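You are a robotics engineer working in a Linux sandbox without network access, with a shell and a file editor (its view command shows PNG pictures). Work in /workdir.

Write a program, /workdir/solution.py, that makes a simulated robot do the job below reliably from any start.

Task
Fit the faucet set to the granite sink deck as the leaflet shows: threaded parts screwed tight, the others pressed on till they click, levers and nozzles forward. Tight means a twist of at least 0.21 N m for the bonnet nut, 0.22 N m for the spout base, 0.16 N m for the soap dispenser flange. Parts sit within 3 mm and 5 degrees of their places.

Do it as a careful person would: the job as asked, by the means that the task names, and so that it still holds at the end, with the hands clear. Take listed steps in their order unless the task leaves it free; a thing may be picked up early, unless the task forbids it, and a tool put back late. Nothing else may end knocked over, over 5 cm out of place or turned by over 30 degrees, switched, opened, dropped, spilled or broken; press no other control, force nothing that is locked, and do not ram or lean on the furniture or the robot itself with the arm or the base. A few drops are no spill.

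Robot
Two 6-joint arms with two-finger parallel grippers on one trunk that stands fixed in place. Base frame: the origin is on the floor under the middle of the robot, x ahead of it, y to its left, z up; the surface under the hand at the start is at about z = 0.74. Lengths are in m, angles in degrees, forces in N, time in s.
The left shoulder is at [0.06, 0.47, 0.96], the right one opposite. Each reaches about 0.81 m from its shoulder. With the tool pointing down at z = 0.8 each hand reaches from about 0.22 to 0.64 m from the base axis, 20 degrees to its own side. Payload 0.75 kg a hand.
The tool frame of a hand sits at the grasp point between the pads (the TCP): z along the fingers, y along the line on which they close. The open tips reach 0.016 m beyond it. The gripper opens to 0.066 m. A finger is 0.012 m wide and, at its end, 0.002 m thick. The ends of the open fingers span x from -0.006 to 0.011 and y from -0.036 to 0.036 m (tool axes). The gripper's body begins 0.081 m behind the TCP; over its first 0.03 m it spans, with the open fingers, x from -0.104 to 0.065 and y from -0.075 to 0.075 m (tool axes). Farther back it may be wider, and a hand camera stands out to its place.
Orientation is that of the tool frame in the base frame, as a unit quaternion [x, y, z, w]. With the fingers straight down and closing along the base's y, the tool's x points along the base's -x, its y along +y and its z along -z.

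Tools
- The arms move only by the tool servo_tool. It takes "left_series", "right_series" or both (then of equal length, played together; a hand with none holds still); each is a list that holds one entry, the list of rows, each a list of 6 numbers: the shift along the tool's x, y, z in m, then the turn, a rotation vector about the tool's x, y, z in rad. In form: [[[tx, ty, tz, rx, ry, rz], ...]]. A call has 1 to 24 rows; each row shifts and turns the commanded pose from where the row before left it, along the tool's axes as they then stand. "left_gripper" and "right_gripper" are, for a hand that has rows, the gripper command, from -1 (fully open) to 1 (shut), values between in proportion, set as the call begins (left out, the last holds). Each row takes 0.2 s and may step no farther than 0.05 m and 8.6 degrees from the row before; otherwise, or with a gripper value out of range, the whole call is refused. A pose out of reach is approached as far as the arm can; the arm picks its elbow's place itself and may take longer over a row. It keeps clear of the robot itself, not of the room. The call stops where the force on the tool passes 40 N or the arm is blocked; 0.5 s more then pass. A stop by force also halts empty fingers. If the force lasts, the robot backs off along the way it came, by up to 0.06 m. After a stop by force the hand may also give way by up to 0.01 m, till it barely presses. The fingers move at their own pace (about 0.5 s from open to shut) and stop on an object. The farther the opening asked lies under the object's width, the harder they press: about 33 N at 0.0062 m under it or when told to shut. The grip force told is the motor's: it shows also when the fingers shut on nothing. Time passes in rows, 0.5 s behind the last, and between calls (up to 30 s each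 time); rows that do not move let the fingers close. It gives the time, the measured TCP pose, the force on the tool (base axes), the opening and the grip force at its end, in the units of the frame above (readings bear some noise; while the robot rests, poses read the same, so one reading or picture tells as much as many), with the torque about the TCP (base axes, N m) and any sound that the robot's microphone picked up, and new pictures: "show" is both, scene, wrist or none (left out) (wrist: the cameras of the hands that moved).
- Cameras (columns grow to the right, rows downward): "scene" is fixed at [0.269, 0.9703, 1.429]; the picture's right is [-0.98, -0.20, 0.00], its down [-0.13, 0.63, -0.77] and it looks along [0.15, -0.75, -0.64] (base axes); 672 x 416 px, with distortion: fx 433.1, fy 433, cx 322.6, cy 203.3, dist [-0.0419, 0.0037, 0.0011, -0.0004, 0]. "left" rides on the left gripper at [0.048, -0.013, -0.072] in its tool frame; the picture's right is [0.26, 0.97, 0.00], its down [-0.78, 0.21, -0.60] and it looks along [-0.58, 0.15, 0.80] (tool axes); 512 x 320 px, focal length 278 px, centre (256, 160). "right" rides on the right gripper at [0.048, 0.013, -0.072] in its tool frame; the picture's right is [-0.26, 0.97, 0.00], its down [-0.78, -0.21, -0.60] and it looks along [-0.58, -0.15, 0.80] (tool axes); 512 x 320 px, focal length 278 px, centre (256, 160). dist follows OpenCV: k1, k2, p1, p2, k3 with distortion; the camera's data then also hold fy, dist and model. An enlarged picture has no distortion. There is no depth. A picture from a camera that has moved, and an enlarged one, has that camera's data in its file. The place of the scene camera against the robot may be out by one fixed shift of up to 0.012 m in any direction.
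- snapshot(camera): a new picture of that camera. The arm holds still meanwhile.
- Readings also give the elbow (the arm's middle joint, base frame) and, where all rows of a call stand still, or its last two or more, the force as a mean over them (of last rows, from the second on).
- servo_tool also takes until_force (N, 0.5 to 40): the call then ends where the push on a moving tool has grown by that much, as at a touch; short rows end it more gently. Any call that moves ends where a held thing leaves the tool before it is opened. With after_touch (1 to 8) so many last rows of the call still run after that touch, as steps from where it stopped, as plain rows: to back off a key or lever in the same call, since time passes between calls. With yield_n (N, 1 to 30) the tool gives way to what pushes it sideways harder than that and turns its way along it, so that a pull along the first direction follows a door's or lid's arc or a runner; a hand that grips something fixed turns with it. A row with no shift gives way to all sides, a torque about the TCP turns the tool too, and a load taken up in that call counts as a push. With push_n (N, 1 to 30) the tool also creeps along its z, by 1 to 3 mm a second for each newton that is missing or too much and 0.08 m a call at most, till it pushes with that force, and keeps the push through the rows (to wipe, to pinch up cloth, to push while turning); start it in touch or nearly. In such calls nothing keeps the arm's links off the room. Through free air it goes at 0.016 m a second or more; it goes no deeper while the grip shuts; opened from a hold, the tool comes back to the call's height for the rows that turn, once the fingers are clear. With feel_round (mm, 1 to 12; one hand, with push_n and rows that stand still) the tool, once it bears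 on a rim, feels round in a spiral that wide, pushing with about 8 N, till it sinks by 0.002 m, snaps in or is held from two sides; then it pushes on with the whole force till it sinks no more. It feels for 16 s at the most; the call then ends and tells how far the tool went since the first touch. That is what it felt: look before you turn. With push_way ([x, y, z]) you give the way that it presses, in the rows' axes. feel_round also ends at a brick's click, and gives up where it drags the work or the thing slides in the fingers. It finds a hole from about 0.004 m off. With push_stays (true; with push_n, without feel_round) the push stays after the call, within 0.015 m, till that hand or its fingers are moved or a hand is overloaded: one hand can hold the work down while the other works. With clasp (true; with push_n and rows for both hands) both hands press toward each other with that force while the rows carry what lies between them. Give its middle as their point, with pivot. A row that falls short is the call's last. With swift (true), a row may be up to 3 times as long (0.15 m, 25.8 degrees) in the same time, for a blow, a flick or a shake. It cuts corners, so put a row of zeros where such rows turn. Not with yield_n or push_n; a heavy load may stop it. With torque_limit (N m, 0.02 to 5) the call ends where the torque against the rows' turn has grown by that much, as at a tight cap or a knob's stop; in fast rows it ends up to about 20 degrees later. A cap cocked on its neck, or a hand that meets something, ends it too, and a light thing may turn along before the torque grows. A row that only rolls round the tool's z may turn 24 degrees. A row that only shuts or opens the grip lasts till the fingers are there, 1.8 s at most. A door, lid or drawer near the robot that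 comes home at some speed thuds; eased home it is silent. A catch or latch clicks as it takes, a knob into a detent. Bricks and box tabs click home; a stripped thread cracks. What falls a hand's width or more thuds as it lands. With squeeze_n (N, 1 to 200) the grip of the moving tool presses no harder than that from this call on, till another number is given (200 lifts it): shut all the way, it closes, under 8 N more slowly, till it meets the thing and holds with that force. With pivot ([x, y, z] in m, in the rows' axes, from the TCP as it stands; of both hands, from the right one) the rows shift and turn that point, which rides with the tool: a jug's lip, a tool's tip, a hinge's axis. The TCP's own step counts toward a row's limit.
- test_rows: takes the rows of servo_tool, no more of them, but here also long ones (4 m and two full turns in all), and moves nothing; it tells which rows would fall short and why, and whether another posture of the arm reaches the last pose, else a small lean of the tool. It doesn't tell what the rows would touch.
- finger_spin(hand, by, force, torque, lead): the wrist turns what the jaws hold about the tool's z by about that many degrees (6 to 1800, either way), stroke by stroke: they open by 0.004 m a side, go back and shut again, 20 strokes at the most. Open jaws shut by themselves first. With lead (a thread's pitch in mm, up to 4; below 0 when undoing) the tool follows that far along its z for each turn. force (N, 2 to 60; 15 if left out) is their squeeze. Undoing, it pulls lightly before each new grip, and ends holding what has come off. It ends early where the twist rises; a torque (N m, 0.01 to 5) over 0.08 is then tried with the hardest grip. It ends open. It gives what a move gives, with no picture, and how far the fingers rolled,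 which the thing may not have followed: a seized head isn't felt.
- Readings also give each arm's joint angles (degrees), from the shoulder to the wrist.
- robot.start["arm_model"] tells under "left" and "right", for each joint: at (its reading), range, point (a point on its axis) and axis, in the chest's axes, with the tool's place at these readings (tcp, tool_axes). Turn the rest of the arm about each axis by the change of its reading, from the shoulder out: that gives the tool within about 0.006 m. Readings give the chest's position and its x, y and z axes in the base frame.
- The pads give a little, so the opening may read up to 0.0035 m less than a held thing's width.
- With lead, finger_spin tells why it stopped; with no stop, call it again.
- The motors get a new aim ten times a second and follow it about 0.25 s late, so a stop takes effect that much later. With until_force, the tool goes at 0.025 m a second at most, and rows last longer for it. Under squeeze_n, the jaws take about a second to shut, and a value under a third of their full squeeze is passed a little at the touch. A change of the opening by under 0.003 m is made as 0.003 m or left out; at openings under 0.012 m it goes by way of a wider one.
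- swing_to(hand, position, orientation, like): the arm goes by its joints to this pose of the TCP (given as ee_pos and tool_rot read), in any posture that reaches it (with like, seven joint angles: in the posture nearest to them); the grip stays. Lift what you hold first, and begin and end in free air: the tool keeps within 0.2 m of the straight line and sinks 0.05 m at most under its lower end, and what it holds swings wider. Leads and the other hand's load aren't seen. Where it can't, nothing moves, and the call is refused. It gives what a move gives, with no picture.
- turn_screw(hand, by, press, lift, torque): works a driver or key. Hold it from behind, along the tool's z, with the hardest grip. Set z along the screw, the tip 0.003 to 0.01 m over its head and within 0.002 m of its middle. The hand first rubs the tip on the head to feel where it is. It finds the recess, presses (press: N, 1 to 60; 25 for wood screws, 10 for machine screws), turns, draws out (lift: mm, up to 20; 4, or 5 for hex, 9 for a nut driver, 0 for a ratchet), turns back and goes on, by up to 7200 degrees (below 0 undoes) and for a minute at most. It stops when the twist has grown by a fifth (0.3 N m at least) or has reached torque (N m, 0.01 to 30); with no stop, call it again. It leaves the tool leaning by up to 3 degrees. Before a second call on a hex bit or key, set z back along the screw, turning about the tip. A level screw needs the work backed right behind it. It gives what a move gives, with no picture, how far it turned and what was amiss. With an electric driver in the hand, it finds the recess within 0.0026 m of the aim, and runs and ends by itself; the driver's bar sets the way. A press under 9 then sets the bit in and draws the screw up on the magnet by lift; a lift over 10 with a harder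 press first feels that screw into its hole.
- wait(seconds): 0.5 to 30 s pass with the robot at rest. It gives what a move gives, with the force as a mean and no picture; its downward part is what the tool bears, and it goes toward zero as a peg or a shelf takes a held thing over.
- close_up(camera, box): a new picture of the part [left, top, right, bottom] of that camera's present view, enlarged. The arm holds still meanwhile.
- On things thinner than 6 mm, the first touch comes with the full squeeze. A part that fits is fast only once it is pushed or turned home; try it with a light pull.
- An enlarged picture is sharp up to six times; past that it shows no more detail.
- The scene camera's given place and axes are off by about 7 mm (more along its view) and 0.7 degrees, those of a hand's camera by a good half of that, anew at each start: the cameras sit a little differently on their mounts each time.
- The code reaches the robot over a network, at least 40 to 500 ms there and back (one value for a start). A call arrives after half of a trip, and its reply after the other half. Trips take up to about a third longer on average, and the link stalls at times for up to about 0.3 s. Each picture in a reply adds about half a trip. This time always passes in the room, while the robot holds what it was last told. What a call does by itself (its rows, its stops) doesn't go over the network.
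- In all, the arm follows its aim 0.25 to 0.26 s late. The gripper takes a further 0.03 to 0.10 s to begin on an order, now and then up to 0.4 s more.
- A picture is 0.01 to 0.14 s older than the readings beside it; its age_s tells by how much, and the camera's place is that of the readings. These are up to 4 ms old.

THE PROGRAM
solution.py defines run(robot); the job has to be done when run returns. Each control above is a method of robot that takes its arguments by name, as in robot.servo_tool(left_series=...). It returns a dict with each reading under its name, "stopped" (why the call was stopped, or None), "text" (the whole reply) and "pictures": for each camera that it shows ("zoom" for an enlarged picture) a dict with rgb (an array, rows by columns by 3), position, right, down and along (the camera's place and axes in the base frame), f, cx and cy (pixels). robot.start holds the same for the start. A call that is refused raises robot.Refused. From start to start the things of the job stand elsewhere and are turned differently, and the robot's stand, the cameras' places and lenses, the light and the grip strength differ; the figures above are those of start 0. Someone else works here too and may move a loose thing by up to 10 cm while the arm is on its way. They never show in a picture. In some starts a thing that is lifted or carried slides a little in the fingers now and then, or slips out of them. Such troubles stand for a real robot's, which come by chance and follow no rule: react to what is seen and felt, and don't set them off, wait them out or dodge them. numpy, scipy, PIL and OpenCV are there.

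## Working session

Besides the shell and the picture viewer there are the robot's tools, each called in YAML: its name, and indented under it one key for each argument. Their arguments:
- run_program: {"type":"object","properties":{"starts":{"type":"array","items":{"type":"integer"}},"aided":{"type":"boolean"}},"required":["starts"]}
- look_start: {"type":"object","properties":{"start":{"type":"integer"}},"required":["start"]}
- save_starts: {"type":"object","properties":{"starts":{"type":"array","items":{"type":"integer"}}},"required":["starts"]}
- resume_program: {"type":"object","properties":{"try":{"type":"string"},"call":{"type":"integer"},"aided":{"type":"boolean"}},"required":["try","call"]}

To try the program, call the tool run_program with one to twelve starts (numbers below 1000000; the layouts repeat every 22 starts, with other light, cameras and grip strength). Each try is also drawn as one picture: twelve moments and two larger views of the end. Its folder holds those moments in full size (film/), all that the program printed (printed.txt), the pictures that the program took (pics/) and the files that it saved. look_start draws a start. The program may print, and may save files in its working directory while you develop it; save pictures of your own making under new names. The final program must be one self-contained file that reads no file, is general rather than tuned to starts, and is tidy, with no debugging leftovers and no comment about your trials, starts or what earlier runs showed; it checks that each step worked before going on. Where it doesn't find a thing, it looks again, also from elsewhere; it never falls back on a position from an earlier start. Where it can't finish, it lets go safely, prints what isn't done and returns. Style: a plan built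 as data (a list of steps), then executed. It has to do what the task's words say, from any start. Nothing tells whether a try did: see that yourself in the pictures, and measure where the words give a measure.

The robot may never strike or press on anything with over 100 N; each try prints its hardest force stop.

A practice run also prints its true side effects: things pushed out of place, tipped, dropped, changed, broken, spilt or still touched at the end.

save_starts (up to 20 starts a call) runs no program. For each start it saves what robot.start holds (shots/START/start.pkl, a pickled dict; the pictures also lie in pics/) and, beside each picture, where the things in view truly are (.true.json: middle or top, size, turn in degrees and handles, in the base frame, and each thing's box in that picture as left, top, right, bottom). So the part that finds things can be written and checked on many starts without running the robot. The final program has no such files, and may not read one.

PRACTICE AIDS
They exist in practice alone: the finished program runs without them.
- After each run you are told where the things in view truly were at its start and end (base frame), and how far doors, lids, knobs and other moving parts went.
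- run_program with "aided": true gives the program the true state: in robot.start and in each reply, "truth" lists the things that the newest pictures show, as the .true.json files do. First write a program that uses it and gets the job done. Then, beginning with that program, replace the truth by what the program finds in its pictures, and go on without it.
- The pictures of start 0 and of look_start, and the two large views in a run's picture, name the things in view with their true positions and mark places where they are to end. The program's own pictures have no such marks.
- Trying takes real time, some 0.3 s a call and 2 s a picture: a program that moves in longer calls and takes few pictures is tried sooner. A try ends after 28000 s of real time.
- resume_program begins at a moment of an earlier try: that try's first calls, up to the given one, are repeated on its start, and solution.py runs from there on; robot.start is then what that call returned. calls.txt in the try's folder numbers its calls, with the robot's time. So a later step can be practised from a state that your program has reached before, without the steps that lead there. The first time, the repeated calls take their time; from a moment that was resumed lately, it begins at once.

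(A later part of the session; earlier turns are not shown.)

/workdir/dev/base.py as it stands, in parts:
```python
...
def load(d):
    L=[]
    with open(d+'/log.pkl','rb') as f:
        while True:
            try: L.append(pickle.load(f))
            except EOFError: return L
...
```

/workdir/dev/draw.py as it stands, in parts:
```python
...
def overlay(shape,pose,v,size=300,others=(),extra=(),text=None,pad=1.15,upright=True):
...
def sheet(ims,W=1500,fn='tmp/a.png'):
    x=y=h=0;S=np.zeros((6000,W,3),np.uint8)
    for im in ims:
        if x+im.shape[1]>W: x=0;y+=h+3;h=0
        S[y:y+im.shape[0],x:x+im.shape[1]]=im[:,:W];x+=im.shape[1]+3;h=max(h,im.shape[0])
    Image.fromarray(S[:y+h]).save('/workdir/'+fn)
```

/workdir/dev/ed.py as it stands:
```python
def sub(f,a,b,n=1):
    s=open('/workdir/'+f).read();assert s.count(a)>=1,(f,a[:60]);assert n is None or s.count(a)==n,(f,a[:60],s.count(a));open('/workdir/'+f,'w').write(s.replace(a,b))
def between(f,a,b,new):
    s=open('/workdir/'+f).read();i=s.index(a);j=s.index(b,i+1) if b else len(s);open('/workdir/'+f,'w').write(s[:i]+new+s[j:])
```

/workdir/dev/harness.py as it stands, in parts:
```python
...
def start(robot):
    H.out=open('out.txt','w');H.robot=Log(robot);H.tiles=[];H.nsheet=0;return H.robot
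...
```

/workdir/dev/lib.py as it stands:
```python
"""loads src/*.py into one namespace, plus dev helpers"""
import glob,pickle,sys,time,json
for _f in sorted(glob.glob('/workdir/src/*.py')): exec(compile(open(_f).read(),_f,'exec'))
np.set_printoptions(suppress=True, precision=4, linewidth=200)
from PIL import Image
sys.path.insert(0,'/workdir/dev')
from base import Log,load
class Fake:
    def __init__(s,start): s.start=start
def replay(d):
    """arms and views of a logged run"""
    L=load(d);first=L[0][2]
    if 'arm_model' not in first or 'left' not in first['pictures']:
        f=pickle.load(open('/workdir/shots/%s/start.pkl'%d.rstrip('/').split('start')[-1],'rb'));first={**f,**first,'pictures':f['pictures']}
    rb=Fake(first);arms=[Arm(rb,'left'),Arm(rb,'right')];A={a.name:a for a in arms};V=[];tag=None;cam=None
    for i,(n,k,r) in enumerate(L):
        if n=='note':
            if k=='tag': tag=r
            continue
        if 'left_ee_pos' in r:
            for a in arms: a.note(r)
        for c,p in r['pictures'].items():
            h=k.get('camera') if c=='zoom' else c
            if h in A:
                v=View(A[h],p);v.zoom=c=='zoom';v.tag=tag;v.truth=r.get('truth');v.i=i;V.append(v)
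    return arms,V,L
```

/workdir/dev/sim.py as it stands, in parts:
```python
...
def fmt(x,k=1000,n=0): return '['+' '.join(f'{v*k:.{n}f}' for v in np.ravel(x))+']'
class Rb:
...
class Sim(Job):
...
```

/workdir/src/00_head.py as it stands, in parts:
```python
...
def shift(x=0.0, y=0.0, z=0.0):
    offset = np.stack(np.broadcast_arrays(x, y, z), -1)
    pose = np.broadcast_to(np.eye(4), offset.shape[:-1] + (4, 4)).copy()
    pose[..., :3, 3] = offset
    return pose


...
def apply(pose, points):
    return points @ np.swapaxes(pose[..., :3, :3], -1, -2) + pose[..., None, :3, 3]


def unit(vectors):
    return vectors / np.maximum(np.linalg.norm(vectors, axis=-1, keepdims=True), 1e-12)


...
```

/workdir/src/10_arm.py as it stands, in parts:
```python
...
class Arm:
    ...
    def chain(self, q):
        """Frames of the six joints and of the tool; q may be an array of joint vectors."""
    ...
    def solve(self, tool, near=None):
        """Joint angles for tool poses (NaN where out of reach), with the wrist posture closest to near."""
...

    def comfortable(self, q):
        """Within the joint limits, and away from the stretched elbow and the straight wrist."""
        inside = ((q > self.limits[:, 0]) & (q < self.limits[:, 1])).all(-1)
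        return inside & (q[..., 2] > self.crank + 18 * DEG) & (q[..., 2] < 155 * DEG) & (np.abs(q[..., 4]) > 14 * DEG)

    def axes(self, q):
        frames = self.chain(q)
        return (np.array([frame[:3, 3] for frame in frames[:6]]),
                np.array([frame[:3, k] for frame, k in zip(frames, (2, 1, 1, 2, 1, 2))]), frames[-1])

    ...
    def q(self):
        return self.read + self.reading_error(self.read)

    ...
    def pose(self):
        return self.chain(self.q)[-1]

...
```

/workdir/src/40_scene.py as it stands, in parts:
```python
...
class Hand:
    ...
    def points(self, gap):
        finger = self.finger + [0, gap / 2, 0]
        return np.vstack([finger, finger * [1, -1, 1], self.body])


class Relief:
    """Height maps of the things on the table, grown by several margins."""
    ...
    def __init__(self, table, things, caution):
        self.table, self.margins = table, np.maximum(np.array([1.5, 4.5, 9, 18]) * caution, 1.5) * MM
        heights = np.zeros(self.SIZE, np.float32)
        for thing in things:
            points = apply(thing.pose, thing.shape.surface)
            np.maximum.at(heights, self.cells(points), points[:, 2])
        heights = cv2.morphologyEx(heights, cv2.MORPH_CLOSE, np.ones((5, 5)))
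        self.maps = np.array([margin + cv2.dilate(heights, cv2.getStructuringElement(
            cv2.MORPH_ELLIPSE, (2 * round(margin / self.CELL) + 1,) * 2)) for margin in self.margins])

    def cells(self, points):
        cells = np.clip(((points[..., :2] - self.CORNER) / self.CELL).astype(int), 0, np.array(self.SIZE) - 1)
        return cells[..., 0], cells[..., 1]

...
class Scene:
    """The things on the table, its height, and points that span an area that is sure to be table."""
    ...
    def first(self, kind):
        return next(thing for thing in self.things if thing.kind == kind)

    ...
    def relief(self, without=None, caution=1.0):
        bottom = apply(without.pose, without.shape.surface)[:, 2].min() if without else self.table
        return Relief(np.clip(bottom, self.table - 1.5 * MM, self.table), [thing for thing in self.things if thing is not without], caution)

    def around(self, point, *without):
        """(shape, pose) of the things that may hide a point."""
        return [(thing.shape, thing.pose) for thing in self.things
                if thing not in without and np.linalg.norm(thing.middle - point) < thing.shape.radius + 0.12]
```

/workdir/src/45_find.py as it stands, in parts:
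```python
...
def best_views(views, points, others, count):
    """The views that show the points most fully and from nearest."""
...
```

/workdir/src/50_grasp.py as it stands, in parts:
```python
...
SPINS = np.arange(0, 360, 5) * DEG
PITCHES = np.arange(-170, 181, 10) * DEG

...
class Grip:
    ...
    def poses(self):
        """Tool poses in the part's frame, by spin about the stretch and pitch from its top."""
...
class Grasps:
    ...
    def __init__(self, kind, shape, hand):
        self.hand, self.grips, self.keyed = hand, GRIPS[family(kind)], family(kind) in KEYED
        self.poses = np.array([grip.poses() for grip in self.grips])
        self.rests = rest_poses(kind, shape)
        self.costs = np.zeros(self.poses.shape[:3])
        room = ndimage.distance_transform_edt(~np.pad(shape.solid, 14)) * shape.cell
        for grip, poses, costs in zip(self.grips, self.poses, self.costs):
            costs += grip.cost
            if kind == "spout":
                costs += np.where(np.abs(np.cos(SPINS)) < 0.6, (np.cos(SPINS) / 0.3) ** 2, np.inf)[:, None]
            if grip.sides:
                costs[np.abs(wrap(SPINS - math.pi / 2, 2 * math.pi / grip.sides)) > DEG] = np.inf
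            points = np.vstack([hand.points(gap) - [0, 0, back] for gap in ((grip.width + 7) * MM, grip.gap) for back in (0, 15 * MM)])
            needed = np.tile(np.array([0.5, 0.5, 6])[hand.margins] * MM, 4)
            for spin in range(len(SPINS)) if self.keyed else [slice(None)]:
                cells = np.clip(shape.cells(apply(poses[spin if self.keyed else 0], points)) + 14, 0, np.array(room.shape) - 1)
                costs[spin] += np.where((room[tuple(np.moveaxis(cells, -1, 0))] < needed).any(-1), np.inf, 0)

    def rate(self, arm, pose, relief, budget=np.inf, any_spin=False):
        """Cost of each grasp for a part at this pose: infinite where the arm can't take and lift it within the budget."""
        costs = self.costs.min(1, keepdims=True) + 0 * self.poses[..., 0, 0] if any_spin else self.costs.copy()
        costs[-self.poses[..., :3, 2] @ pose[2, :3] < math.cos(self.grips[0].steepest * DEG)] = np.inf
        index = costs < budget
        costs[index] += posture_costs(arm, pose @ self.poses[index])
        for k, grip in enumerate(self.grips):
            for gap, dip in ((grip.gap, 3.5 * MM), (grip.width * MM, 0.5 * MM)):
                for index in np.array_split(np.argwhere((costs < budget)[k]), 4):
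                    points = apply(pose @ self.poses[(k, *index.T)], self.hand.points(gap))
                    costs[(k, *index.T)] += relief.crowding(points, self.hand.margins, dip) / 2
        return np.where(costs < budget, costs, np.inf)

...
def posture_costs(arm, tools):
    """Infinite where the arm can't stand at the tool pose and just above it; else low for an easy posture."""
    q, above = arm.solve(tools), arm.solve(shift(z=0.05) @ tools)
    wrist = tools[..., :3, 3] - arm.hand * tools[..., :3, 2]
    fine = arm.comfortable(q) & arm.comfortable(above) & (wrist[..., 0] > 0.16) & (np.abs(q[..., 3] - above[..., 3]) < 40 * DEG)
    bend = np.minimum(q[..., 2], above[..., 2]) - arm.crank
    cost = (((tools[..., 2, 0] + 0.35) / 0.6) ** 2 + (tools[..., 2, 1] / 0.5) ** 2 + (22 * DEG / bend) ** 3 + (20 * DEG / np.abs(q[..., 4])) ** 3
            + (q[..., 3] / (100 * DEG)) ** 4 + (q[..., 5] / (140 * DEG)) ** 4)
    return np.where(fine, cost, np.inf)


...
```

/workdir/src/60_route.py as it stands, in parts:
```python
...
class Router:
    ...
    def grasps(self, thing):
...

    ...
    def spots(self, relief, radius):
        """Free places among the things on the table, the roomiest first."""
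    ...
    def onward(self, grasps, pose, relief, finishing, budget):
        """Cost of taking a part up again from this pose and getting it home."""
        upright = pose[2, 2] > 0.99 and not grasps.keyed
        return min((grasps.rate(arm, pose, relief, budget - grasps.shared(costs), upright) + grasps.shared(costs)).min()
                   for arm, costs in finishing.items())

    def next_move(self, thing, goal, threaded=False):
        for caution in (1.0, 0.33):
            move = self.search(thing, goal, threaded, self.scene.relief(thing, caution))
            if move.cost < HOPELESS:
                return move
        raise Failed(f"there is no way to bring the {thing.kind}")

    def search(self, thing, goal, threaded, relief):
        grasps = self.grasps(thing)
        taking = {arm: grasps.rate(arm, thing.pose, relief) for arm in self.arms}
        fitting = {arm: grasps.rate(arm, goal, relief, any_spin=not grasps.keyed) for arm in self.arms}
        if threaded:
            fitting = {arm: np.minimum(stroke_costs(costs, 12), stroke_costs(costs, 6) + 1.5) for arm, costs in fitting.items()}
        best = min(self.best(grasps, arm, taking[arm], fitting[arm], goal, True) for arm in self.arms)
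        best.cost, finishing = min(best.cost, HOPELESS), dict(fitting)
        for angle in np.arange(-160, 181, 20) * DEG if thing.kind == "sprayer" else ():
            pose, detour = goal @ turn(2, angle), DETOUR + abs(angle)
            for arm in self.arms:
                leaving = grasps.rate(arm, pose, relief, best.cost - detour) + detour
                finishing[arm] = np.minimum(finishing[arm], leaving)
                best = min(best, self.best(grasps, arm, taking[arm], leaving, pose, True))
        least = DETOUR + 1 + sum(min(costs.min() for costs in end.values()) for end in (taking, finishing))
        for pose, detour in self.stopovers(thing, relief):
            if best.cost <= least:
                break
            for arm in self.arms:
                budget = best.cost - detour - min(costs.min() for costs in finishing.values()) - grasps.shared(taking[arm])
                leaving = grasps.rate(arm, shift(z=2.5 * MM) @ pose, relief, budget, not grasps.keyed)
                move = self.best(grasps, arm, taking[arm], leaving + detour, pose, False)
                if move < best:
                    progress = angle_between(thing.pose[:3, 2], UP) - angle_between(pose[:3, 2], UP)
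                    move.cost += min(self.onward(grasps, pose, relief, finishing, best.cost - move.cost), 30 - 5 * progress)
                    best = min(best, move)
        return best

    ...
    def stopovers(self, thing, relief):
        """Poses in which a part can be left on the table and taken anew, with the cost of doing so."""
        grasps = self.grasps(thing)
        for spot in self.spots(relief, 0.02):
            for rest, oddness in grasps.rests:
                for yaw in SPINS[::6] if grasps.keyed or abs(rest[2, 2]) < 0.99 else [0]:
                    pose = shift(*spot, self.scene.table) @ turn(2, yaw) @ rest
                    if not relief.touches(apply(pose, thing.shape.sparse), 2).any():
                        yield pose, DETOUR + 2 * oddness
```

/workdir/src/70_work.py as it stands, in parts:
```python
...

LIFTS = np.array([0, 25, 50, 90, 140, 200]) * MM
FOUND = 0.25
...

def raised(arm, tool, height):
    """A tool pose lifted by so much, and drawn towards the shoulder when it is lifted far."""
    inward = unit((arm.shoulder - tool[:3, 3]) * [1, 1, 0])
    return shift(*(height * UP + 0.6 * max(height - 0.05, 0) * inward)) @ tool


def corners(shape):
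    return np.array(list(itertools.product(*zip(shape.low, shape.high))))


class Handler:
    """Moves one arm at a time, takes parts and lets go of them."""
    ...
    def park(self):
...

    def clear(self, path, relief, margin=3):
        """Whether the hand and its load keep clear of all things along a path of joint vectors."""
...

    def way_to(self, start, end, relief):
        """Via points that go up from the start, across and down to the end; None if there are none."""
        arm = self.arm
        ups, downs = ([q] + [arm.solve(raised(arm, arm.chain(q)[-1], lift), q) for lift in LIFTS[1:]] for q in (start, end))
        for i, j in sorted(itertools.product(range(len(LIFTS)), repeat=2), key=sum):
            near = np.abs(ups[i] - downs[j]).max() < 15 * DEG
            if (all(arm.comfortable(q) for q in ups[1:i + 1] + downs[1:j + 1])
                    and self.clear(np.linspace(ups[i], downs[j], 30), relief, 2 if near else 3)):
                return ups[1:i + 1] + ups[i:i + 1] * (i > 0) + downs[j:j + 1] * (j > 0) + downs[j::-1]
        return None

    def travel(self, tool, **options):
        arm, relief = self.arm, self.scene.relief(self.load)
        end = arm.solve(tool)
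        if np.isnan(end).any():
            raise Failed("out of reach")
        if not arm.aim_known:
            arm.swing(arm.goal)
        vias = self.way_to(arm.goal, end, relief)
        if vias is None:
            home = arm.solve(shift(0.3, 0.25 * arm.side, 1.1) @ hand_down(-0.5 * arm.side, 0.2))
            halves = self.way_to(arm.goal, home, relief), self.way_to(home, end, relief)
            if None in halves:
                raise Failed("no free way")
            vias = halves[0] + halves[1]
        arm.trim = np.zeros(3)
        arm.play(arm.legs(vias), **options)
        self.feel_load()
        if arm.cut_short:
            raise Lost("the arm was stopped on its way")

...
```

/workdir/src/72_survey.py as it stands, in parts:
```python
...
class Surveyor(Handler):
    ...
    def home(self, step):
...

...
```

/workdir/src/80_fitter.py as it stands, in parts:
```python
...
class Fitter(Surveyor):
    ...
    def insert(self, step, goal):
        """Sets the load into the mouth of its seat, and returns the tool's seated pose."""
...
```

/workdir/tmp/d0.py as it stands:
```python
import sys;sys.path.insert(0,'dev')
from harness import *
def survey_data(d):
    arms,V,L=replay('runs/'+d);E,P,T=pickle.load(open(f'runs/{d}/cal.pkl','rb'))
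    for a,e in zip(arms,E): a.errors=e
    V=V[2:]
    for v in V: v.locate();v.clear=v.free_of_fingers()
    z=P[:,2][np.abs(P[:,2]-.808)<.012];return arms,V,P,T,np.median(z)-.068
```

```bash
cd /workdir && cat > tmp/q1.py <<'EOF'
import sys;sys.path.insert(0,'dev')
import sim
from sim import *
def world(d,upto):
    n=int(d.split('start')[-1])%22
    class W: load=None
    sim.W=W
    W=Sim(Rb(pickle.load(open(f'/workdir/shots/{n if n<20 else 0}/start.pkl','rb'))),PLAN);W.failed=False;sim.W=W
    table,T=pickle.load(open(f'runs/{d}/things.pkl','rb'));W.scene.table=table
    for k,p,l in T: W.scene.add(k,p,l)
    W.scene.area=np.vstack([apply(t.pose,t.shape.sparse)[:,:2] for t in W.scene.things if t.kind!='sprayer'])
    for W.arm in W.arms: W.park()
    for s in PLAN[:upto]:
        t=part(W,s);t.pose=W.home(s);t.loose=False
    return W
def part(W,s): return min([t for t in W.scene.things if t.loose and t.kind==s.part],key=lambda t:np.linalg.norm((t.pose-W.home(s))[:3,3]))
if __name__=='__main__':
  for d,i in (('031_start0',11),('031_start2',12),('031_start9',10),('031_start11',10),('031_start13',4)):
    W=world(d,i);s=PLAN[i];t=part(W,s);g=W.router.grasps(t);rel=W.scene.relief(t)
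    print(d,s.part,fmt(t.pose[:3,3]),fmt(W.home(s)[:3,3]),'take',[round(g.rate(a,t.pose,rel).min(),1) for a in W.arms],'fit',[round(g.rate(a,W.home(s),rel,any_spin=True).min(),1) for a in W.arms],'spots',fmt(W.router.spots(rel,.02)))
    for a in W.arms: print(fmt(np.minimum(g.rate(a,t.pose,rel).min((0,1)),99),1),'\n',fmt(np.minimum(g.rate(a,W.home(s),rel,any_spin=True).min((0,1)),99),1))
EOF
OMP_NUM_THREADS=1 python3 tmp/q1.py
```

```text
031_start0 red button [440 -139 773] [614 66 872] take [np.float64(inf), np.float64(inf)] fit [np.float64(0.7), np.float64(3.0)] spots [498 -2 330 -2 378 10 456 16 414 40 312 -44 498 46 504 -50 456 64 408 88 504 94 306 40 450 112 372 58 348 -74 408 136 504 142 378 172 312 190 540 -20 360 214 462 -32 420 -14 312 238]
[99 99 99 99 99 99 99 99 99 99 99 99 99 99 99 99 99 99 99 99 99 99 99 99 99 99 99 99 99 99 99 99 99 99 99 99] 
 [99 99 99 99 99 99 99 99 99 99 99 5 4 4 99 99 99 99 99 99 99 1 1 1 99 99 99 99 99 99 99 99 99 99 99 99]
[99 99 99 99 99 99 99 99 99 99 99 99 99 99 99 99 99 99 99 99 99 99 99 99 99 99 99 99 99 99 99 99 99 99 99 99] 
 [99 99 99 99 99 99 99 99 99 99 99 8 99 99 99 99 99 99 99 99 99 99 99 3 99 99 99 99 99 99 99 99 99 99 99 99]
031_start2 cap [677 181 743] [556 210 832] take [np.float64(inf), np.float64(inf)] fit [np.float64(0.4), np.float64(inf)] spots [450 40 390 52 318 -56 432 82 360 88 348 -92 450 -104 396 -116 402 118 324 124 318 -128 432 -146 360 -146 468 -2 366 148 432 154 318 -176 396 -176 330 178 348 -20 396 184 462 -56 438 202 438 -194]
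[99 99 99 99 99 99 99 99 99 99 99 99 99 99 99 99 99 99 99 99 99 99 99 99 99 99 99 99 99 99 99 99 99 99 99 99] 
 [99 99 99 99 99 99 99 99 99 99 99 6 5 4 3 2 1 1 1 0 1 1 2 1 99 99 99 99 99 99 99 99 99 99 99 99]
[99 99 99 99 99 99 99 99 99 99 99 99 99 99 99 99 99 99 99 99 99 99 99 99 99 99 99 99 99 99 99 99 99 99 99 99] 
 [99 99 99 99 99 99 99 99 99 99 99 99 99 99 99 99 99 99 99 99 99 99 99 99 99 99 99 99 99 99 99 99 99 99 99 99]
031_start9 blue button [514 -360 772] [607 25 872] take [np.float64(inf), np.float64(inf)] fit [np.float64(1.0), np.float64(1.4)] spots [498 -32 462 -62 414 -68 318 82 498 94 318 -98 378 -98 366 100 456 112 498 16 408 118 324 130 348 -134 492 142 372 148 438 154 504 -80 390 -158 312 4 330 178 348 -182 402 184 390 -26 360 214]
[99 99 99 99 99 99 99 99 99 99 99 99 99 99 99 99 99 99 99 99 99 99 99 99 99 99 99 99 99 99 99 99 99 99 99 99] 
 [99 99 99 99 99 99 99 99 99 99 99 5 5 5 99 99 99 99 99 99 99 1 1 1 99 99 99 99 99 99 99 99 99 99 99 99]
[99 99 99 99 99 99 99 99 99 99 99 99 99 99 99 99 99 99 99 99 99 99 99 99 99 99 99 99 99 99 99 99 99 99 99 99] 
 [99 99 99 99 99 99 99 99 99 99 99 5 6 99 99 99 99 99 99 99 99 99 1 2 99 99 99 99 99 99 99 99 99 99 99 99]
031_start11 blue button [476 -202 768] [497 170 869] take [np.float64(inf), np.float64(inf)] fit [np.float64(0.2), np.float64(8.2)] spots [594 -8 312 40 354 58 276 70 318 88 372 100 324 -86 282 118 426 -80 594 40 336 130 594 94 372 -98 318 -8 378 148 396 40 474 -74 276 -98 270 22 594 142 570 -50 522 -68 420 -2 594 190]
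[99 99 99 99 99 99 99 99 99 99 99 99 99 99 99 99 99 99 99 99 99 99 99 99 99 99 99 99 99 99 99 99 99 99 99 99] 
 [99 99 99 99 99 99 99 99 99 99 99 5 4 3 2 2 1 1 0 0 0 1 1 1 99 99 99 99 99 99 99 99 99 99 99 99]
[99 99 99 99 99 99 99 99 99 99 99 99 99 99 99 99 99 99 99 99 99 99 99 99 99 99 99 99 99 99 99 99 99 99 99 99] 
 [99 99 99 99 99 99 99 99 99 99 99 8 99 99 99 99 99 99 99 99 99 99 99 99 99 99 99 99 99 99 99 99 99 99 99 99]
031_start13 nut [477 3 738] [620 50 819] take [np.float64(0.3), np.float64(0.2)] fit [np.float64(0.9), np.float64(inf)] spots [504 -14 504 -62 510 -110 396 46 396 118 528 28 432 148 462 4 462 -44 396 178 468 -134 534 76 432 208 546 -32 534 -152 396 238 540 124 546 -80 468 118 522 220 474 226 540 172 420 -134 426 -212]
[99 99 99 99 99 99 99 99 99 99 99 99 99 99 99 2 99 99 99 0 0 99 99 99 99 99 99 99 99 99 99 99 99 99 99 99] 
 [99 99 99 99 99 99 99 99 99 99 99 99 4 4 99 99 99 99 99 99 99 1 1 2 99 99 99 99 99 99 99 99 99 99 99 99]
[99 99 99 99 99 99 99 99 99 99 99 99 99 99 3 2 99 99 99 0 0 1 1 99 99 99 99 99 99 99 99 99 99 99 99 99] 
 [99 99 99 99 99 99 99 99 99 99 99 99 99 99 99 99 99 99 99 99 99 99 99 99 99 99 99 99 99 99 99 99 99 99 99 99]
```

```bash
cd /workdir && cat > tmp/q2.py <<'EOF'
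from q1 import *
import traceback
_w=Handler.way_to
def way(s,a,b,rel):
    r=_w(s,a,b,rel)
    if r is None:
        arm=s.arm
        for nm,q in(('start',a),('end',b)):
            T=arm.chain(q)[-1];ups=[q]+[arm.solve(raised(arm,T,l),q) for l in LIFTS[1:]]
            print(nm,fmt(T[:3,3]),fmt(T[:3,2],1,2),[(fmt(u,1/DEG),int(arm.comfortable(u)),int(s.clear(u[None],rel))) for u in ups])
    return r
Handler.way_to=way
for d,i in (('031_start6',0),('031_start5',3),('031_start17',3)):
    W=world(d,i);print(d)
    try: W.fit(PLAN[i])
    except Failed: print(traceback.format_exc()[-700:])
EOF
cd tmp && cd .. && PYTHONPATH=tmp OMP_NUM_THREADS=1 python3 tmp/q2.py 2>&1 | grep -v "^ *\^" | cut -c1-330
```

```text
Traceback (most recent call last):
  File "/workdir/tmp/q2.py", line 1, in <module>
    from q1 import *
  File "/workdir/tmp/q1.py", line 2, in <module>
    import sim
  File "/workdir/dev/sim.py", line 3, in <module>
    import lib
  File "/workdir/dev/lib.py", line 3, in <module>
    for _f in sorted(glob.glob('/workdir/src/*.py')): exec(compile(open(_f).read(),_f,'exec'))
                                                      ~~~~^^^^^^^^^^^^^^^^^^^^^^^^^^^^^^^^^^^^
  File "/workdir/src/00_head.py", line 14, in <module>
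    import cv2
ModuleNotFoundError: No module named 'cv2'
```

View /workdir/runs/031_start2/film.png

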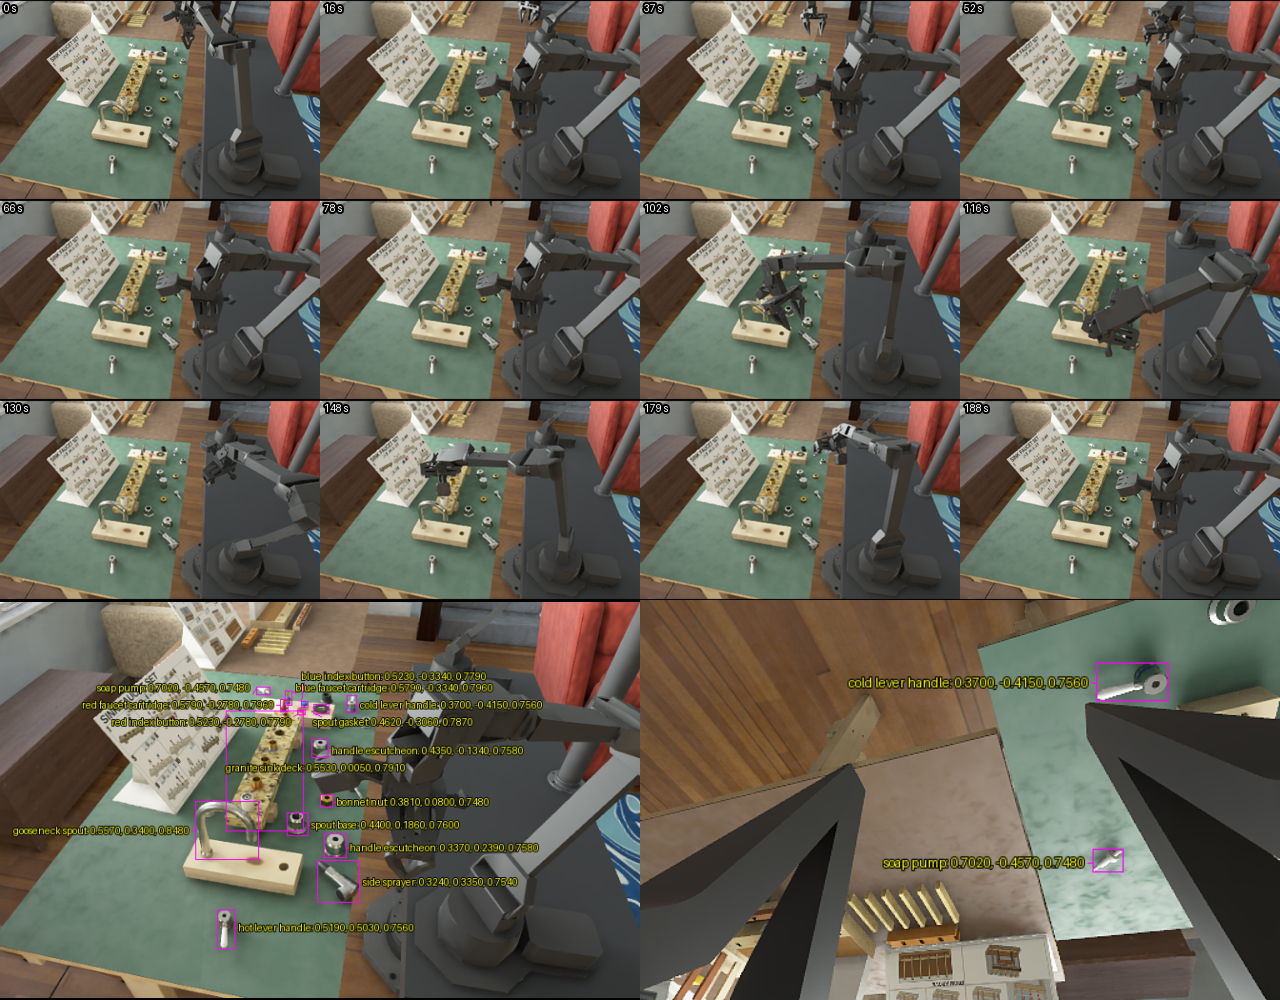

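```bash
cd /workdir && cat > tmp/q2b.py <<'EOF'
from d0 import *
arms,V,P,T,table=survey_data('031_start2');sc=Scene()
table,TT=pickle.load(open('runs/031_start2/things.pkl','rb'))
for k,p,l in TT: sc.add(k,p,l)
print([(k,fmt(p[:3,3],n=0)) for k,p,l in TT if k in('cap','leaflet','deck')])
th=sc.first('cap');ims=[overlay(th.shape,th.pose,v,size=250,pad=3) for v in best_views(V,apply(th.pose,th.shape.points),sc.around(th.middle,th),4)]
sheet(ims+[np.array(Image.open('shots/2/pics/000_scene.png').convert('RGB'))[100:330,200:430]])
EOF
cd /workdir; OMP_NUM_THREADS=1 python3 tmp/q2b.py;  OMP_NUM_THREADS=1 python3 tmp/q2.py 2>&1 | grep -v "^ *\^" | cut -c1-400
```

```text
[('deck', '[558 10 809]'), ('leaflet', '[734 -7 741]'), ('cap', '[677 181 743]')]
031_start6
start [369 -330 848] [0.63 0.12 -0.77] [('[32 1 149 63 -16 -45]', 1, 1), ('[32 -5 147 88 -14 -71]', 0, 1), ('[32 -10 146 114 -15 -97]', 1, 1), ('[33 -21 146 140 -23 -124]', 1, 1), ('[35 -34 144 153 -36 -138]', 1, 1), ('[38 -45 138 -22 53 36]', 1, 1)]
end [501 88 868] [0.56 0.32 -0.77] [('[56 63 31 -21 51 34]', 1, 0), ('[56 63 27 -20 55 32]', 0, 1), ('[56 64 20 -19 60 30]', 0, 1), ('[56 51 38 -20 56 32]', 1, 1), ('[57 40 47 -20 57 32]', 1, 1), ('[57 31 52 -19 61 31]', 1, 1)]
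start [300 -250 1100] [0.17 0.10 -0.98] [('[44 -13 98 -3 85 16]', 1, 1), ('[44 -13 92 -3 90 15]', 1, 1), ('[44 -12 86 -3 94 15]', 1, 1), ('[45 -13 80 -3 103 15]', 1, 1), ('[45 -14 69 -3 114 14]', 1, 1), ('[45 -10 50 -4 129 14]', 0, 1)]
end [501 88 868] [0.56 0.32 -0.77] [('[56 63 31 -21 51 34]', 1, 0), ('[56 63 27 -20 55 32]', 0, 1), ('[56 64 20 -19 60 30]', 0, 1), ('[56 51 38 -20 56 32]', 1, 1), ('[57 40 47 -20 57 32]', 1, 1), ('[57 31 52 -19 61 31]', 1, 1)]
gasket: r2 1s;    try: super().fit(step)
         ~~~~~~~~~~~^^^^^^
  File "/workdir/src/90_job.py", line 50, in fit
    fast = self.fasten(step, self.insert(step, self.fetch(step, thing)))
                             ~~~~~~~~~~~^^^^^^^^^^^^^^^^^^^^^^^^^^^^^^^
  File "/workdir/src/80_fitter.py", line 144, in insert
    goal = self.line_up(step, goal)
  File "/workdir/dev/sim.py", line 38, in line_up
    t=self.lookout(mouth @ inverse(self.hold), rim, rises=(20, 35, 50, 65), margin=1);self.travel(t)
                                                                                      ~~~~~~~~~~~^^^
  File "/workdir/src/70_work.py", line 72, in travel
    raise Failed("no free way")
lib.Failed: no free way

031_start5
start [304 219 822] [0.32 0.12 -0.94] [('[-57 14 125 31 41 -101]', 1, 1), ('[-57 11 124 28 45 -97]', 1, 1), ('[-57 7 122 26 49 -94]', 1, 1), ('[-58 -1 124 24 55 -91]', 1, 1), ('[-59 -11 124 22 65 -88]', 1, 1), ('[-61 -22 121 20 78 -85]', 1, 1)]
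end [512 16 889] [0.33 -0.10 -0.94] [('[-48 56 35 11 72 -34]', 1, 0), ('[-48 56 29 11 78 -33]', 1, 0), ('[-48 59 18 11 85 -32]', 0, 1), ('[-49 47 34 11 82 -33]', 1, 1), ('[-49 38 40 11 84 -32]', 1, 1), ('[-49 31 42 11 90 -31]', 1, 1)]
start [300 250 1100] [0.17 -0.10 -0.98] [('[-44 -13 98 3 85 -16]', 1, 1), ('[-44 -13 92 3 89 -15]', 1, 1), ('[-44 -12 86 3 94 -15]', 1, 1), ('[-45 -13 80 3 102 -15]', 1, 1), ('[-45 -14 69 3 113 -14]', 1, 1), ('[-45 -10 51 4 129 -14]', 0, 1)]
end [512 16 889] [0.33 -0.10 -0.94] [('[-48 56 35 11 72 -34]', 1, 0), ('[-48 56 29 11 78 -33]', 1, 0), ('[-48 59 18 11 85 -32]', 0, 1), ('[-49 47 34 11 82 -33]', 1, 1), ('[-49 38 40 11 84 -32]', 1, 1), ('[-49 31 42 11 90 -31]', 1, 1)]
spout base: l1 1s;    try: super().fit(step)
         ~~~~~~~~~~~^^^^^^
  File "/workdir/src/90_job.py", line 50, in fit
    fast = self.fasten(step, self.insert(step, self.fetch(step, thing)))
                             ~~~~~~~~~~~^^^^^^^^^^^^^^^^^^^^^^^^^^^^^^^
  File "/workdir/src/80_fitter.py", line 144, in insert
    goal = self.line_up(step, goal)
  File "/workdir/dev/sim.py", line 38, in line_up
    t=self.lookout(mouth @ inverse(self.hold), rim, rises=(20, 35, 50, 65), margin=1);self.travel(t)
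                                                                                      ~~~~~~~~~~~^^^
  File "/workdir/src/70_work.py", line 72, in travel
    raise Failed("no free way")
lib.Failed: no free way

031_start17
start [281 174 822] [0.17 0.01 -0.98] [('[-58 16 119 14 41 -73]', 1, 1), ('[-58 13 118 13 45 -71]', 1, 1), ('[-58 10 116 12 50 -70]', 1, 1), ('[-58 2 118 11 56 -69]', 1, 1), ('[-59 -8 119 10 65 -68]', 1, 1), ('[-60 -18 116 9 77 -66]', 1, 1)]
end [516 74 888] [0.17 -0.04 -0.98] [('[-43 52 40 5 79 -28]', 1, 0), ('[-43 52 36 5 84 -28]', 1, 0), ('[-43 53 29 5 89 -28]', 0, 1), ('[-43 44 38 5 89 -28]', 1, 1), ('[-43 36 43 5 92 -27]', 1, 1), ('[-43 29 43 5 99 -27]', 1, 1)]
start [300 250 1100] [0.17 -0.10 -0.98] [('[-44 -13 98 3 85 -16]', 1, 1), ('[-44 -13 92 3 90 -15]', 1, 1), ('[-44 -12 86 3 94 -15]', 1, 1), ('[-45 -13 80 3 103 -15]', 1, 1), ('[-45 -14 69 3 114 -14]', 1, 1), ('[-45 -10 50 4 129 -14]', 0, 1)]
end [516 74 888] [0.17 -0.04 -0.98] [('[-43 52 40 5 79 -28]', 1, 0), ('[-43 52 36 5 84 -28]', 1, 0), ('[-43 53 29 5 89 -28]', 0, 1), ('[-43 44 38 5 89 -28]', 1, 1), ('[-43 36 43 5 92 -27]', 1, 1), ('[-43 29 43 5 99 -27]', 1, 1)]
spout base: l1 1s;    try: super().fit(step)
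         ~~~~~~~~~~~^^^^^^
  File "/workdir/src/90_job.py", line 50, in fit
    fast = self.fasten(step, self.insert(step, self.fetch(step, thing)))
                             ~~~~~~~~~~~^^^^^^^^^^^^^^^^^^^^^^^^^^^^^^^
  File "/workdir/src/80_fitter.py", line 144, in insert
    goal = self.line_up(step, goal)
  File "/workdir/dev/sim.py", line 38, in line_up
    t=self.lookout(mouth @ inverse(self.hold), rim, rises=(20, 35, 50, 65), margin=1);self.travel(t)
                                                                                      ~~~~~~~~~~~^^^
  File "/workdir/src/70_work.py", line 72, in travel
    raise Failed("no free way")
lib.Failed: no free way
```

View /workdir/tmp/a.png

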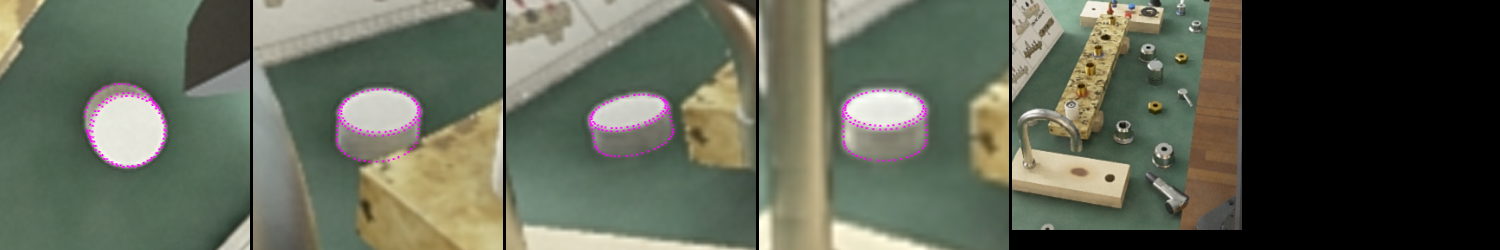

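```bash
cd /workdir && cat > tmp/q3.py <<'EOF'
from q1 import *
def why(W,t,top=8,pose=None):
    g=W.router.grasps(t);hand=W.scene.hand;pose=t.pose if pose is None else pose
    rels={o:Relief(W.scene.table,[o],.33) for o in W.scene.things if o is not t and np.linalg.norm(o.middle-pose[:3,3])<.35+o.shape.radius}
    for a in W.arms:
        tools=pose@g.poses;c=g.costs+posture_costs(a,tools);c[-tools[...,2,2]<math.cos(g.grips[0].steepest*DEG)]=np.inf;out=[]
        for i in np.argwhere(np.isfinite(c)):
            i=tuple(i);P=apply(tools[i],hand.points(g.grips[i[0]].gap));hit={}
            for o,r in rels.items():
                d=r.maps[(hand.margins,*r.cells(P))]-P[:,2]
                if d.max()>0: k=d.argmax();hit[o.kind]=(int((d>0).sum()),fmt(hand.points(g.grips[i[0]].gap)[k]))
            low=(P[:,2].min()-W.scene.table)*1e3
            out.append((sum(v[0] for v in hit.values())+max(-3-low,0)*3,i[0],round(SPINS[i[1]]/DEG),round(PITCHES[i[2]]/DEG),round(c[i],1),fmt(tools[i][:3,2],1,2),round(low),hit))
        print(a.name,len(out))
        for o in sorted(out,key=lambda x:x[0])[:top]: print('  ',*o)
if __name__=='__main__':
    W=world(sys.argv[1],int(sys.argv[2]));s=PLAN[int(sys.argv[2])];t=part(W,s);a=W.arms[0];print(a.upper,a.fore,a.hand,a.shoulder,np.degrees(a.limits).round().tolist());why(W,t)
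EOF
OMP_NUM_THREADS=1 python3 tmp/q3.py 031_start2 12 | cut -c1-250
```

```text
0.30589485121525006 0.29995689690353844 0.19972052974093574 [0.06   0.4699 0.96  ] [[-170.0, 170.0], [-99.0, 65.0], [7.0, 173.0], [-170.0, 170.0], [-100.0, 121.0], [-170.0, 170.0]]
left 68
   1 0 330 30 0.5 [0.43 -0.25 -0.87] 4 {'deck': (1, '[49 -26 -78]')}
   1 0 335 30 0.5 [0.45 -0.21 -0.87] 4 {'deck': (1, '[49 -26 -78]')}
   2 0 340 30 0.5 [0.47 -0.17 -0.87] 4 {'deck': (2, '[48 -6 -66]')}
   7 0 305 40 0.6 [0.37 -0.53 -0.77] 4 {'deck': (5, '[49 -26 -78]'), 'air gap body': (2, '[17 -77 -95]')}
   7 0 310 40 0.6 [0.41 -0.49 -0.77] 4 {'deck': (5, '[49 -26 -78]'), 'air gap body': (2, '[26 -64 -95]')}
   8 0 315 40 0.7 [0.46 -0.45 -0.77] 4 {'deck': (8, '[49 -26 -78]')}
   10 0 140 -30 3.9 [0.38 -0.32 -0.87] 4 {'deck': (9, '[-27 50 -53]'), 'stand': (1, '[-120 -30 -95]')}
   11 0 320 40 0.8 [0.49 -0.41 -0.77] 4 {'deck': (11, '[49 -26 -78]')}
right 0
```

```bash
cd /workdir && cat > tmp/e1.py <<'EOF'
import sys;sys.path.insert(0,'dev')
from ed import *
sub('src/50_grasp.py','PITCHES = np.arange(-170, 181, 10) * DEG','PITCHES = np.arange(-175, 181, 5) * DEG')
sub('src/50_grasp.py','''        self.poses = np.array([grip.poses() for grip in self.grips])
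''','''        self.round = not self.keyed and not self.grips[0].sides
        self.poses = np.array([grip.poses() for grip in self.grips])
''')
sub('src/50_grasp.py','(20 * DEG / np.abs(q[..., 4])) ** 3','(27 * DEG / kink) ** 3')
sub('src/50_grasp.py','''    bend = np.minimum(q[..., 2], above[..., 2]) - arm.crank
''','''    bend, kink = np.minimum(q[..., 2], above[..., 2]) - arm.crank, np.minimum(np.abs(q[..., 4]), np.abs(above[..., 4]))
''')
sub('src/50_grasp.py','np.array_split(np.argwhere((costs < budget)[k]), 4)','np.array_split(np.argwhere((costs < budget)[k]), 6)')
sub('src/60_route.py','upright = pose[2, 2] > 0.99 and not grasps.keyed','upright = pose[2, 2] > 0.99 and grasps.round')
sub('src/60_route.py','relief, budget, not grasps.keyed)','relief, budget, grasps.round)')
sub('src/60_route.py','for caution in (1.0, 0.33):','for caution in (1.0, 0.33, 0.0):')
sub('src/60_route.py','''                for yaw in SPINS[::6] if grasps.keyed or abs(rest[2, 2]) < 0.99 else [0]:''',
'''                for yaw in SPINS[::6] if grasps.keyed or abs(rest[2, 2]) < 0.99 else [0] if grasps.round else SPINS[:12:3]:''')
sub('src/40_scene.py','np.maximum(np.array([1.5, 4.5, 9, 18]) * caution, 1.5) * MM','np.maximum(np.array([1.5, 4.5, 9, 18]) * caution, 1.5 * (caution > 0)) * MM')
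sub('src/40_scene.py','self.cells(points), points[:, 2])','self.cells(points), points[:, 2] - 3 * MM * (thing.kind in ("tray", "stand")))')
between('src/70_work.py','def raised(arm','def corners','')
between('src/70_work.py','    def way_to(self','    def travel','''    def column(self, q, relief):
        """Joint vectors that lift the hand from q stage by stage, drawn towards the shoulder as far as the reach demands."""
        arm, stages, drawn = self.arm, [q], 0.0
        tool = arm.chain(q)[-1]
        inward = unit((arm.shoulder - tool[:3, 3]) * [1, 1, 0])
        for lift in LIFTS:
            draws = drawn + np.arange(0, 0.1, 0.005)
            options = arm.solve(shift(*(lift * UP + draws[:, None] * inward).T) @ tool, stages[-1])
            fine = np.flatnonzero(arm.reaches(options))
            if not len(fine) or self.clear(stages[-1][None], relief, 1) and not self.clear(np.linspace(stages[-1], options[fine[0]], 4), relief, 0):
                break
            stages, drawn = stages + [options[fine[0]]], draws[fine[0]]
        return stages

    def way_to(self, start, end, relief):
        """Via points that go up from the start, across and down to the end; None if there are none."""
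        ups, downs = self.column(start, relief), self.column(end, relief)
        for i, j in sorted(itertools.product(range(len(ups)), range(len(downs))), key=sum):
            near = np.abs(ups[i] - downs[j]).max() < 15 * DEG
            if self.clear(np.linspace(ups[i], downs[j], 8 if near else 30), relief, 2 if near else 3):
                return ups[1:i + 1] + ups[i:i + 1] * (i > 0) + downs[j:j + 1] * (j > 0) + downs[j::-1]
        return None

''')
sub('src/70_work.py','LIFTS = np.array([0, 25, 50, 90, 140, 200]) * MM','LIFTS = np.array([25, 50, 90, 140, 200, 260]) * MM')
between('src/10_arm.py','    def comfortable(self','    def axes','''    def reaches(self, q):
        """Within the joint limits, and with the elbow neither stretched nor folded."""
        inside = ((q > self.limits[:, 0]) & (q < self.limits[:, 1])).all(-1)
        return inside & (q[..., 2] > self.crank + 16 * DEG) & (q[..., 2] < 155 * DEG)

    def comfortable(self, q):
        """Within reach, and away from the straight wrist."""
        return self.reaches(q) & (np.abs(q[..., 4]) > 14 * DEG)

''')
EOF
python3 tmp/e1.py
cat > dev/simall.sh <<'EOF'
#!/bin/bash
cd /workdir; a=("$@"); n=${#a[@]}; h=$(( (n+1)/2 ))
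OMP_NUM_THREADS=1 timeout 560 python3 dev/sim.py "${a[@]:0:h}" > tmp/simA.txt 2>&1 &
OMP_NUM_THREADS=1 timeout 560 python3 dev/sim.py "${a[@]:h}" > tmp/simB.txt 2>&1; wait; cat tmp/simA.txt tmp/simB.txt | grep -v '^$' | sed -E 's/ [0-4]s;/;/g'
EOF
chmod +x dev/simall.sh; dev/simall.sh 031_start{0,2,5,6,9,11,13,17}
```

```text
== 031_start0
gasket: l2; blue cartridge: r4> l0; red cartridge: r4> l1; spout base: l1 (str105); nut: l1 (str120); nut: l2 (str65); escutcheon: l2; escutcheon: l2; cold lever: l1 (top15); hot lever: l2 (top35); blue button: r4> l1 (top15); red button: l2 (top35); cap: l6> r2 (top40); cover: r2 (top40); flange: l1 (str120); holder: r4> l1 (top5); pump: r7> l4 15s; pump head: l1 (top5); sprayer: l8 l0 11s; spout: l4 (GLIDE); 
 {'calls': 531, 'rows': 3311, 'pics': 74} 55
== 031_start2
gasket: r3; blue cartridge: r1; red cartridge: r4> l0; spout base: l1 (str90); nut: r1 (str85); nut: l1 (str120); escutcheon: r1; escutcheon: l1; cold lever: r2 (top30); hot lever: l1 (top15); blue button: r1 (top30); red button: r4> l1 (top15); cap: ; 
  !! cap: there is no way to bring the cap
 {'calls': 300, 'rows': 1789, 'pics': 40} 17
== 031_start5
gasket: r2; blue cartridge: r1; red cartridge: r3; spout base: l1 (str120); nut: r1 (str120); nut: l3 (str120); escutcheon: r1; escutcheon: l1; cold lever: r1 (top20); hot lever: l1 (top5); blue button: r1 (top20); red button: r3 (top5); cap: ; 
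  !! cap: there is no way to bring the cap
 {'calls': 277, 'rows': 1648, 'pics': 36} 14
== 031_start6
gasket: r2; blue cartridge: r1; red cartridge: r4; spout base: l1 (str120); nut: ; 
  !! nut: there is no way to bring the nut
 {'calls': 94, 'rows': 579, 'pics': 12} 4
== 031_start9
gasket: r8> l4; blue cartridge: r3; red cartridge: r4> l1; spout base: l1 (str95); nut: r6 (str35); nut: l1 (str120); escutcheon: l2; escutcheon: l1; cold lever: l2 (top40); hot lever: l1 (top15); blue button: r3 (top40); red button: r4> l1 (top15); cap: r4> l1 (top10); cover: r7> l4 (vis0.3) (top10) 12s; flange: r1 (str105); holder: r2 (top30); pump: r8> r4 (vis0.0) 6s; pump head: r1 (top20); sprayer: l12> r9 l9 r3 20s; spout: l8 (GLIDE); 
 {'calls': 554, 'rows': 3469, 'pics': 78} 66
== 031_start11
gasket: r8> l4; blue cartridge: r4> l0; red cartridge: r4> l1; spout base: l1 (str120); nut: l1 (str120); nut: l2 (str120); escutcheon: l1; escutcheon: l2; cold lever: l1 (top5); hot lever: l1 (top5); blue button: r4> l1 (top5); red button: l4 (top5); cap: l2 (top5); cover: l4 (top5); flange: l1 (str110); holder: l0 (top5); pump: r4; pump head: l2 (top20); sprayer: l10 l2 11s; 
  !! sprayer: out of reach
 {'calls': 477, 'rows': 2860, 'pics': 66} 38
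== 031_start13
gasket: r8> l4; blue cartridge: r5> l2; red cartridge: r4> l1; spout base: l1 (str85); nut: l4 (str45); nut: l1 (str120); escutcheon: l2; escutcheon: l1; cold lever: l3 (top35); hot lever: l1 (top15); blue button: r4 (top35); red button: r4> l1 (top15); cap: ; 
  !! cap: there is no way to bring the cap
 {'calls': 320, 'rows': 1855, 'pics': 44} 19
== 031_start17
gasket: r3; blue cartridge: r1; red cartridge: r3> l0; spout base: l1 (str120); nut: l1 (str110); nut: l2 (str120); escutcheon: r2; 
  !! escutcheon: no free way
 {'calls': 151, 'rows': 867, 'pics': 21} 8
```

```bash
cd /workdir && sed -i 's/Relief(W.scene.table,\[o\],.33)/Relief(W.scene.table,[o],0)/; s/print(a.upper.*tolist());why(W,t)/print(t.kind,fmt(t.pose[:3,3]),"deck",fmt(W.scene.first("deck").pose[:3,3]),"leaflet",fmt(W.scene.first("leaflet").pose[:3,3]),"goal",fmt(W.home(s)[:3,3]));why(W,t,3);print("at goal");why(W,t,2,W.home(s))/' tmp/q3.py; for a in "2 12" "5 12" "6 4" "13 12"; do set -- $a; OMP_NUM_THREADS=1 python3 tmp/q3.py 031_start$1 $2 | cut -c1-220; done
```

```text
cap [677 181 743] deck [558 10 809] leaflet [734 -7 741] goal [556 210 832]
left 130
   1 0 310 35 0.7 [0.37 -0.44 -0.82] 4 {'deck': (1, '[49 -26 -78]')}
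   1 0 315 35 0.7 [0.41 -0.40 -0.82] 4 {'deck': (1, '[62 -15 -95]')}
   1 0 330 30 0.6 [0.43 -0.25 -0.87] 4 {'deck': (1, '[49 -26 -78]')}
right 0
at goal
left 1038
   0 0 0 -60 6.0 [0.87 0.01 -0.50] 46 {}
   0 0 0 -55 5.4 [0.82 0.01 -0.57] 60 {}
right 0
cap [606 86 744] deck [505 9 811] leaflet [671 -77 743] goal [508 209 833]
left 190
   13 0 355 30 0.6 [0.50 -0.05 -0.87] 3 {'deck': (7, '[49 17 -66]'), 'hot lever': (1, '[49 26 -95]'), 'nut': (1, '[49 26 -95]'), 'gasket': (1, '[49 -26 -78]'), 'escutcheon': (2, '[49 26 -95]'), 'spout base': (1, '[49 -26
   18 0 315 25 0.6 [0.30 -0.30 -0.91] 3 {'deck': (16, '[25 -50 -47]'), 'escutcheon': (2, '[49 -26 -95]')}
   22 0 300 30 0.5 [0.24 -0.44 -0.87] 3 {'deck': (17, '[25 -50 -47]'), 'hot lever': (1, '[26 -64 -95]'), 'nut': (1, '[26 -64 -95]'), 'escutcheon': (3, '[26 -64 -95]')}
right 0
at goal
left 1293
   0 0 0 -60 6.1 [0.87 -0.02 -0.50] 45 {}
   0 0 0 -55 5.5 [0.82 -0.02 -0.57] 59 {}
right 0
nut [610 -14 739] deck [507 16 807] leaflet [699 2 739] goal [507 -24 820]
left 0
right 0
at goal
left 29
   0 0 90 35 1.0 [0.00 -0.57 -0.82] 83 {}
   0 0 90 40 0.7 [0.00 -0.64 -0.77] 83 {}
right 36
   0 0 30 -55 9.5 [0.71 0.41 -0.57] 51 {}
   0 0 30 -50 9.5 [0.66 0.39 -0.64] 65 {}
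cap [716 218 737] deck [619 90 806] leaflet [782 177 738] goal [614 290 827]
left 38
   101 0 340 40 1.6 [0.61 -0.22 -0.77] 2 {'deck': (48, '[49 17 -66]'), 'hot valve': (4, '[49 -26 -78]'), 'nut': (10, '[49 -26 -78]'), 'hot lever': (13, '[49 -26 -78]'), 'red button': (7, '[26 -48 -95]'), 'escutcheon': (1
   106 0 335 45 4.8 [0.64 -0.29 -0.71] 2 {'deck': (67, '[49 17 -66]'), 'air gap body': (2, '[49 16 -100]'), 'hot valve': (2, '[26 -48 -95]'), 'nut': (5, '[26 -64 -95]'), 'hot lever': (5, '[26 -48 -95]'), 'red button': (3
   113 0 325 45 2.3 [0.58 -0.40 -0.71] 2 {'deck': (69, '[19 -42 -30]'), 'air gap body': (2, '[62 0 -95]'), 'hot valve': (4, '[17 -64 -69]'), 'nut': (8, '[17 -64 -69]'), 'hot lever': (10, '[17 -64 -69]'), 'red button': (1
right 0
at goal
left 832
   0 0 0 -55 7.1 [0.82 0.02 -0.57] 59 {}
   0 0 0 -50 6.7 [0.77 0.02 -0.64] 73 {}
right 0
```

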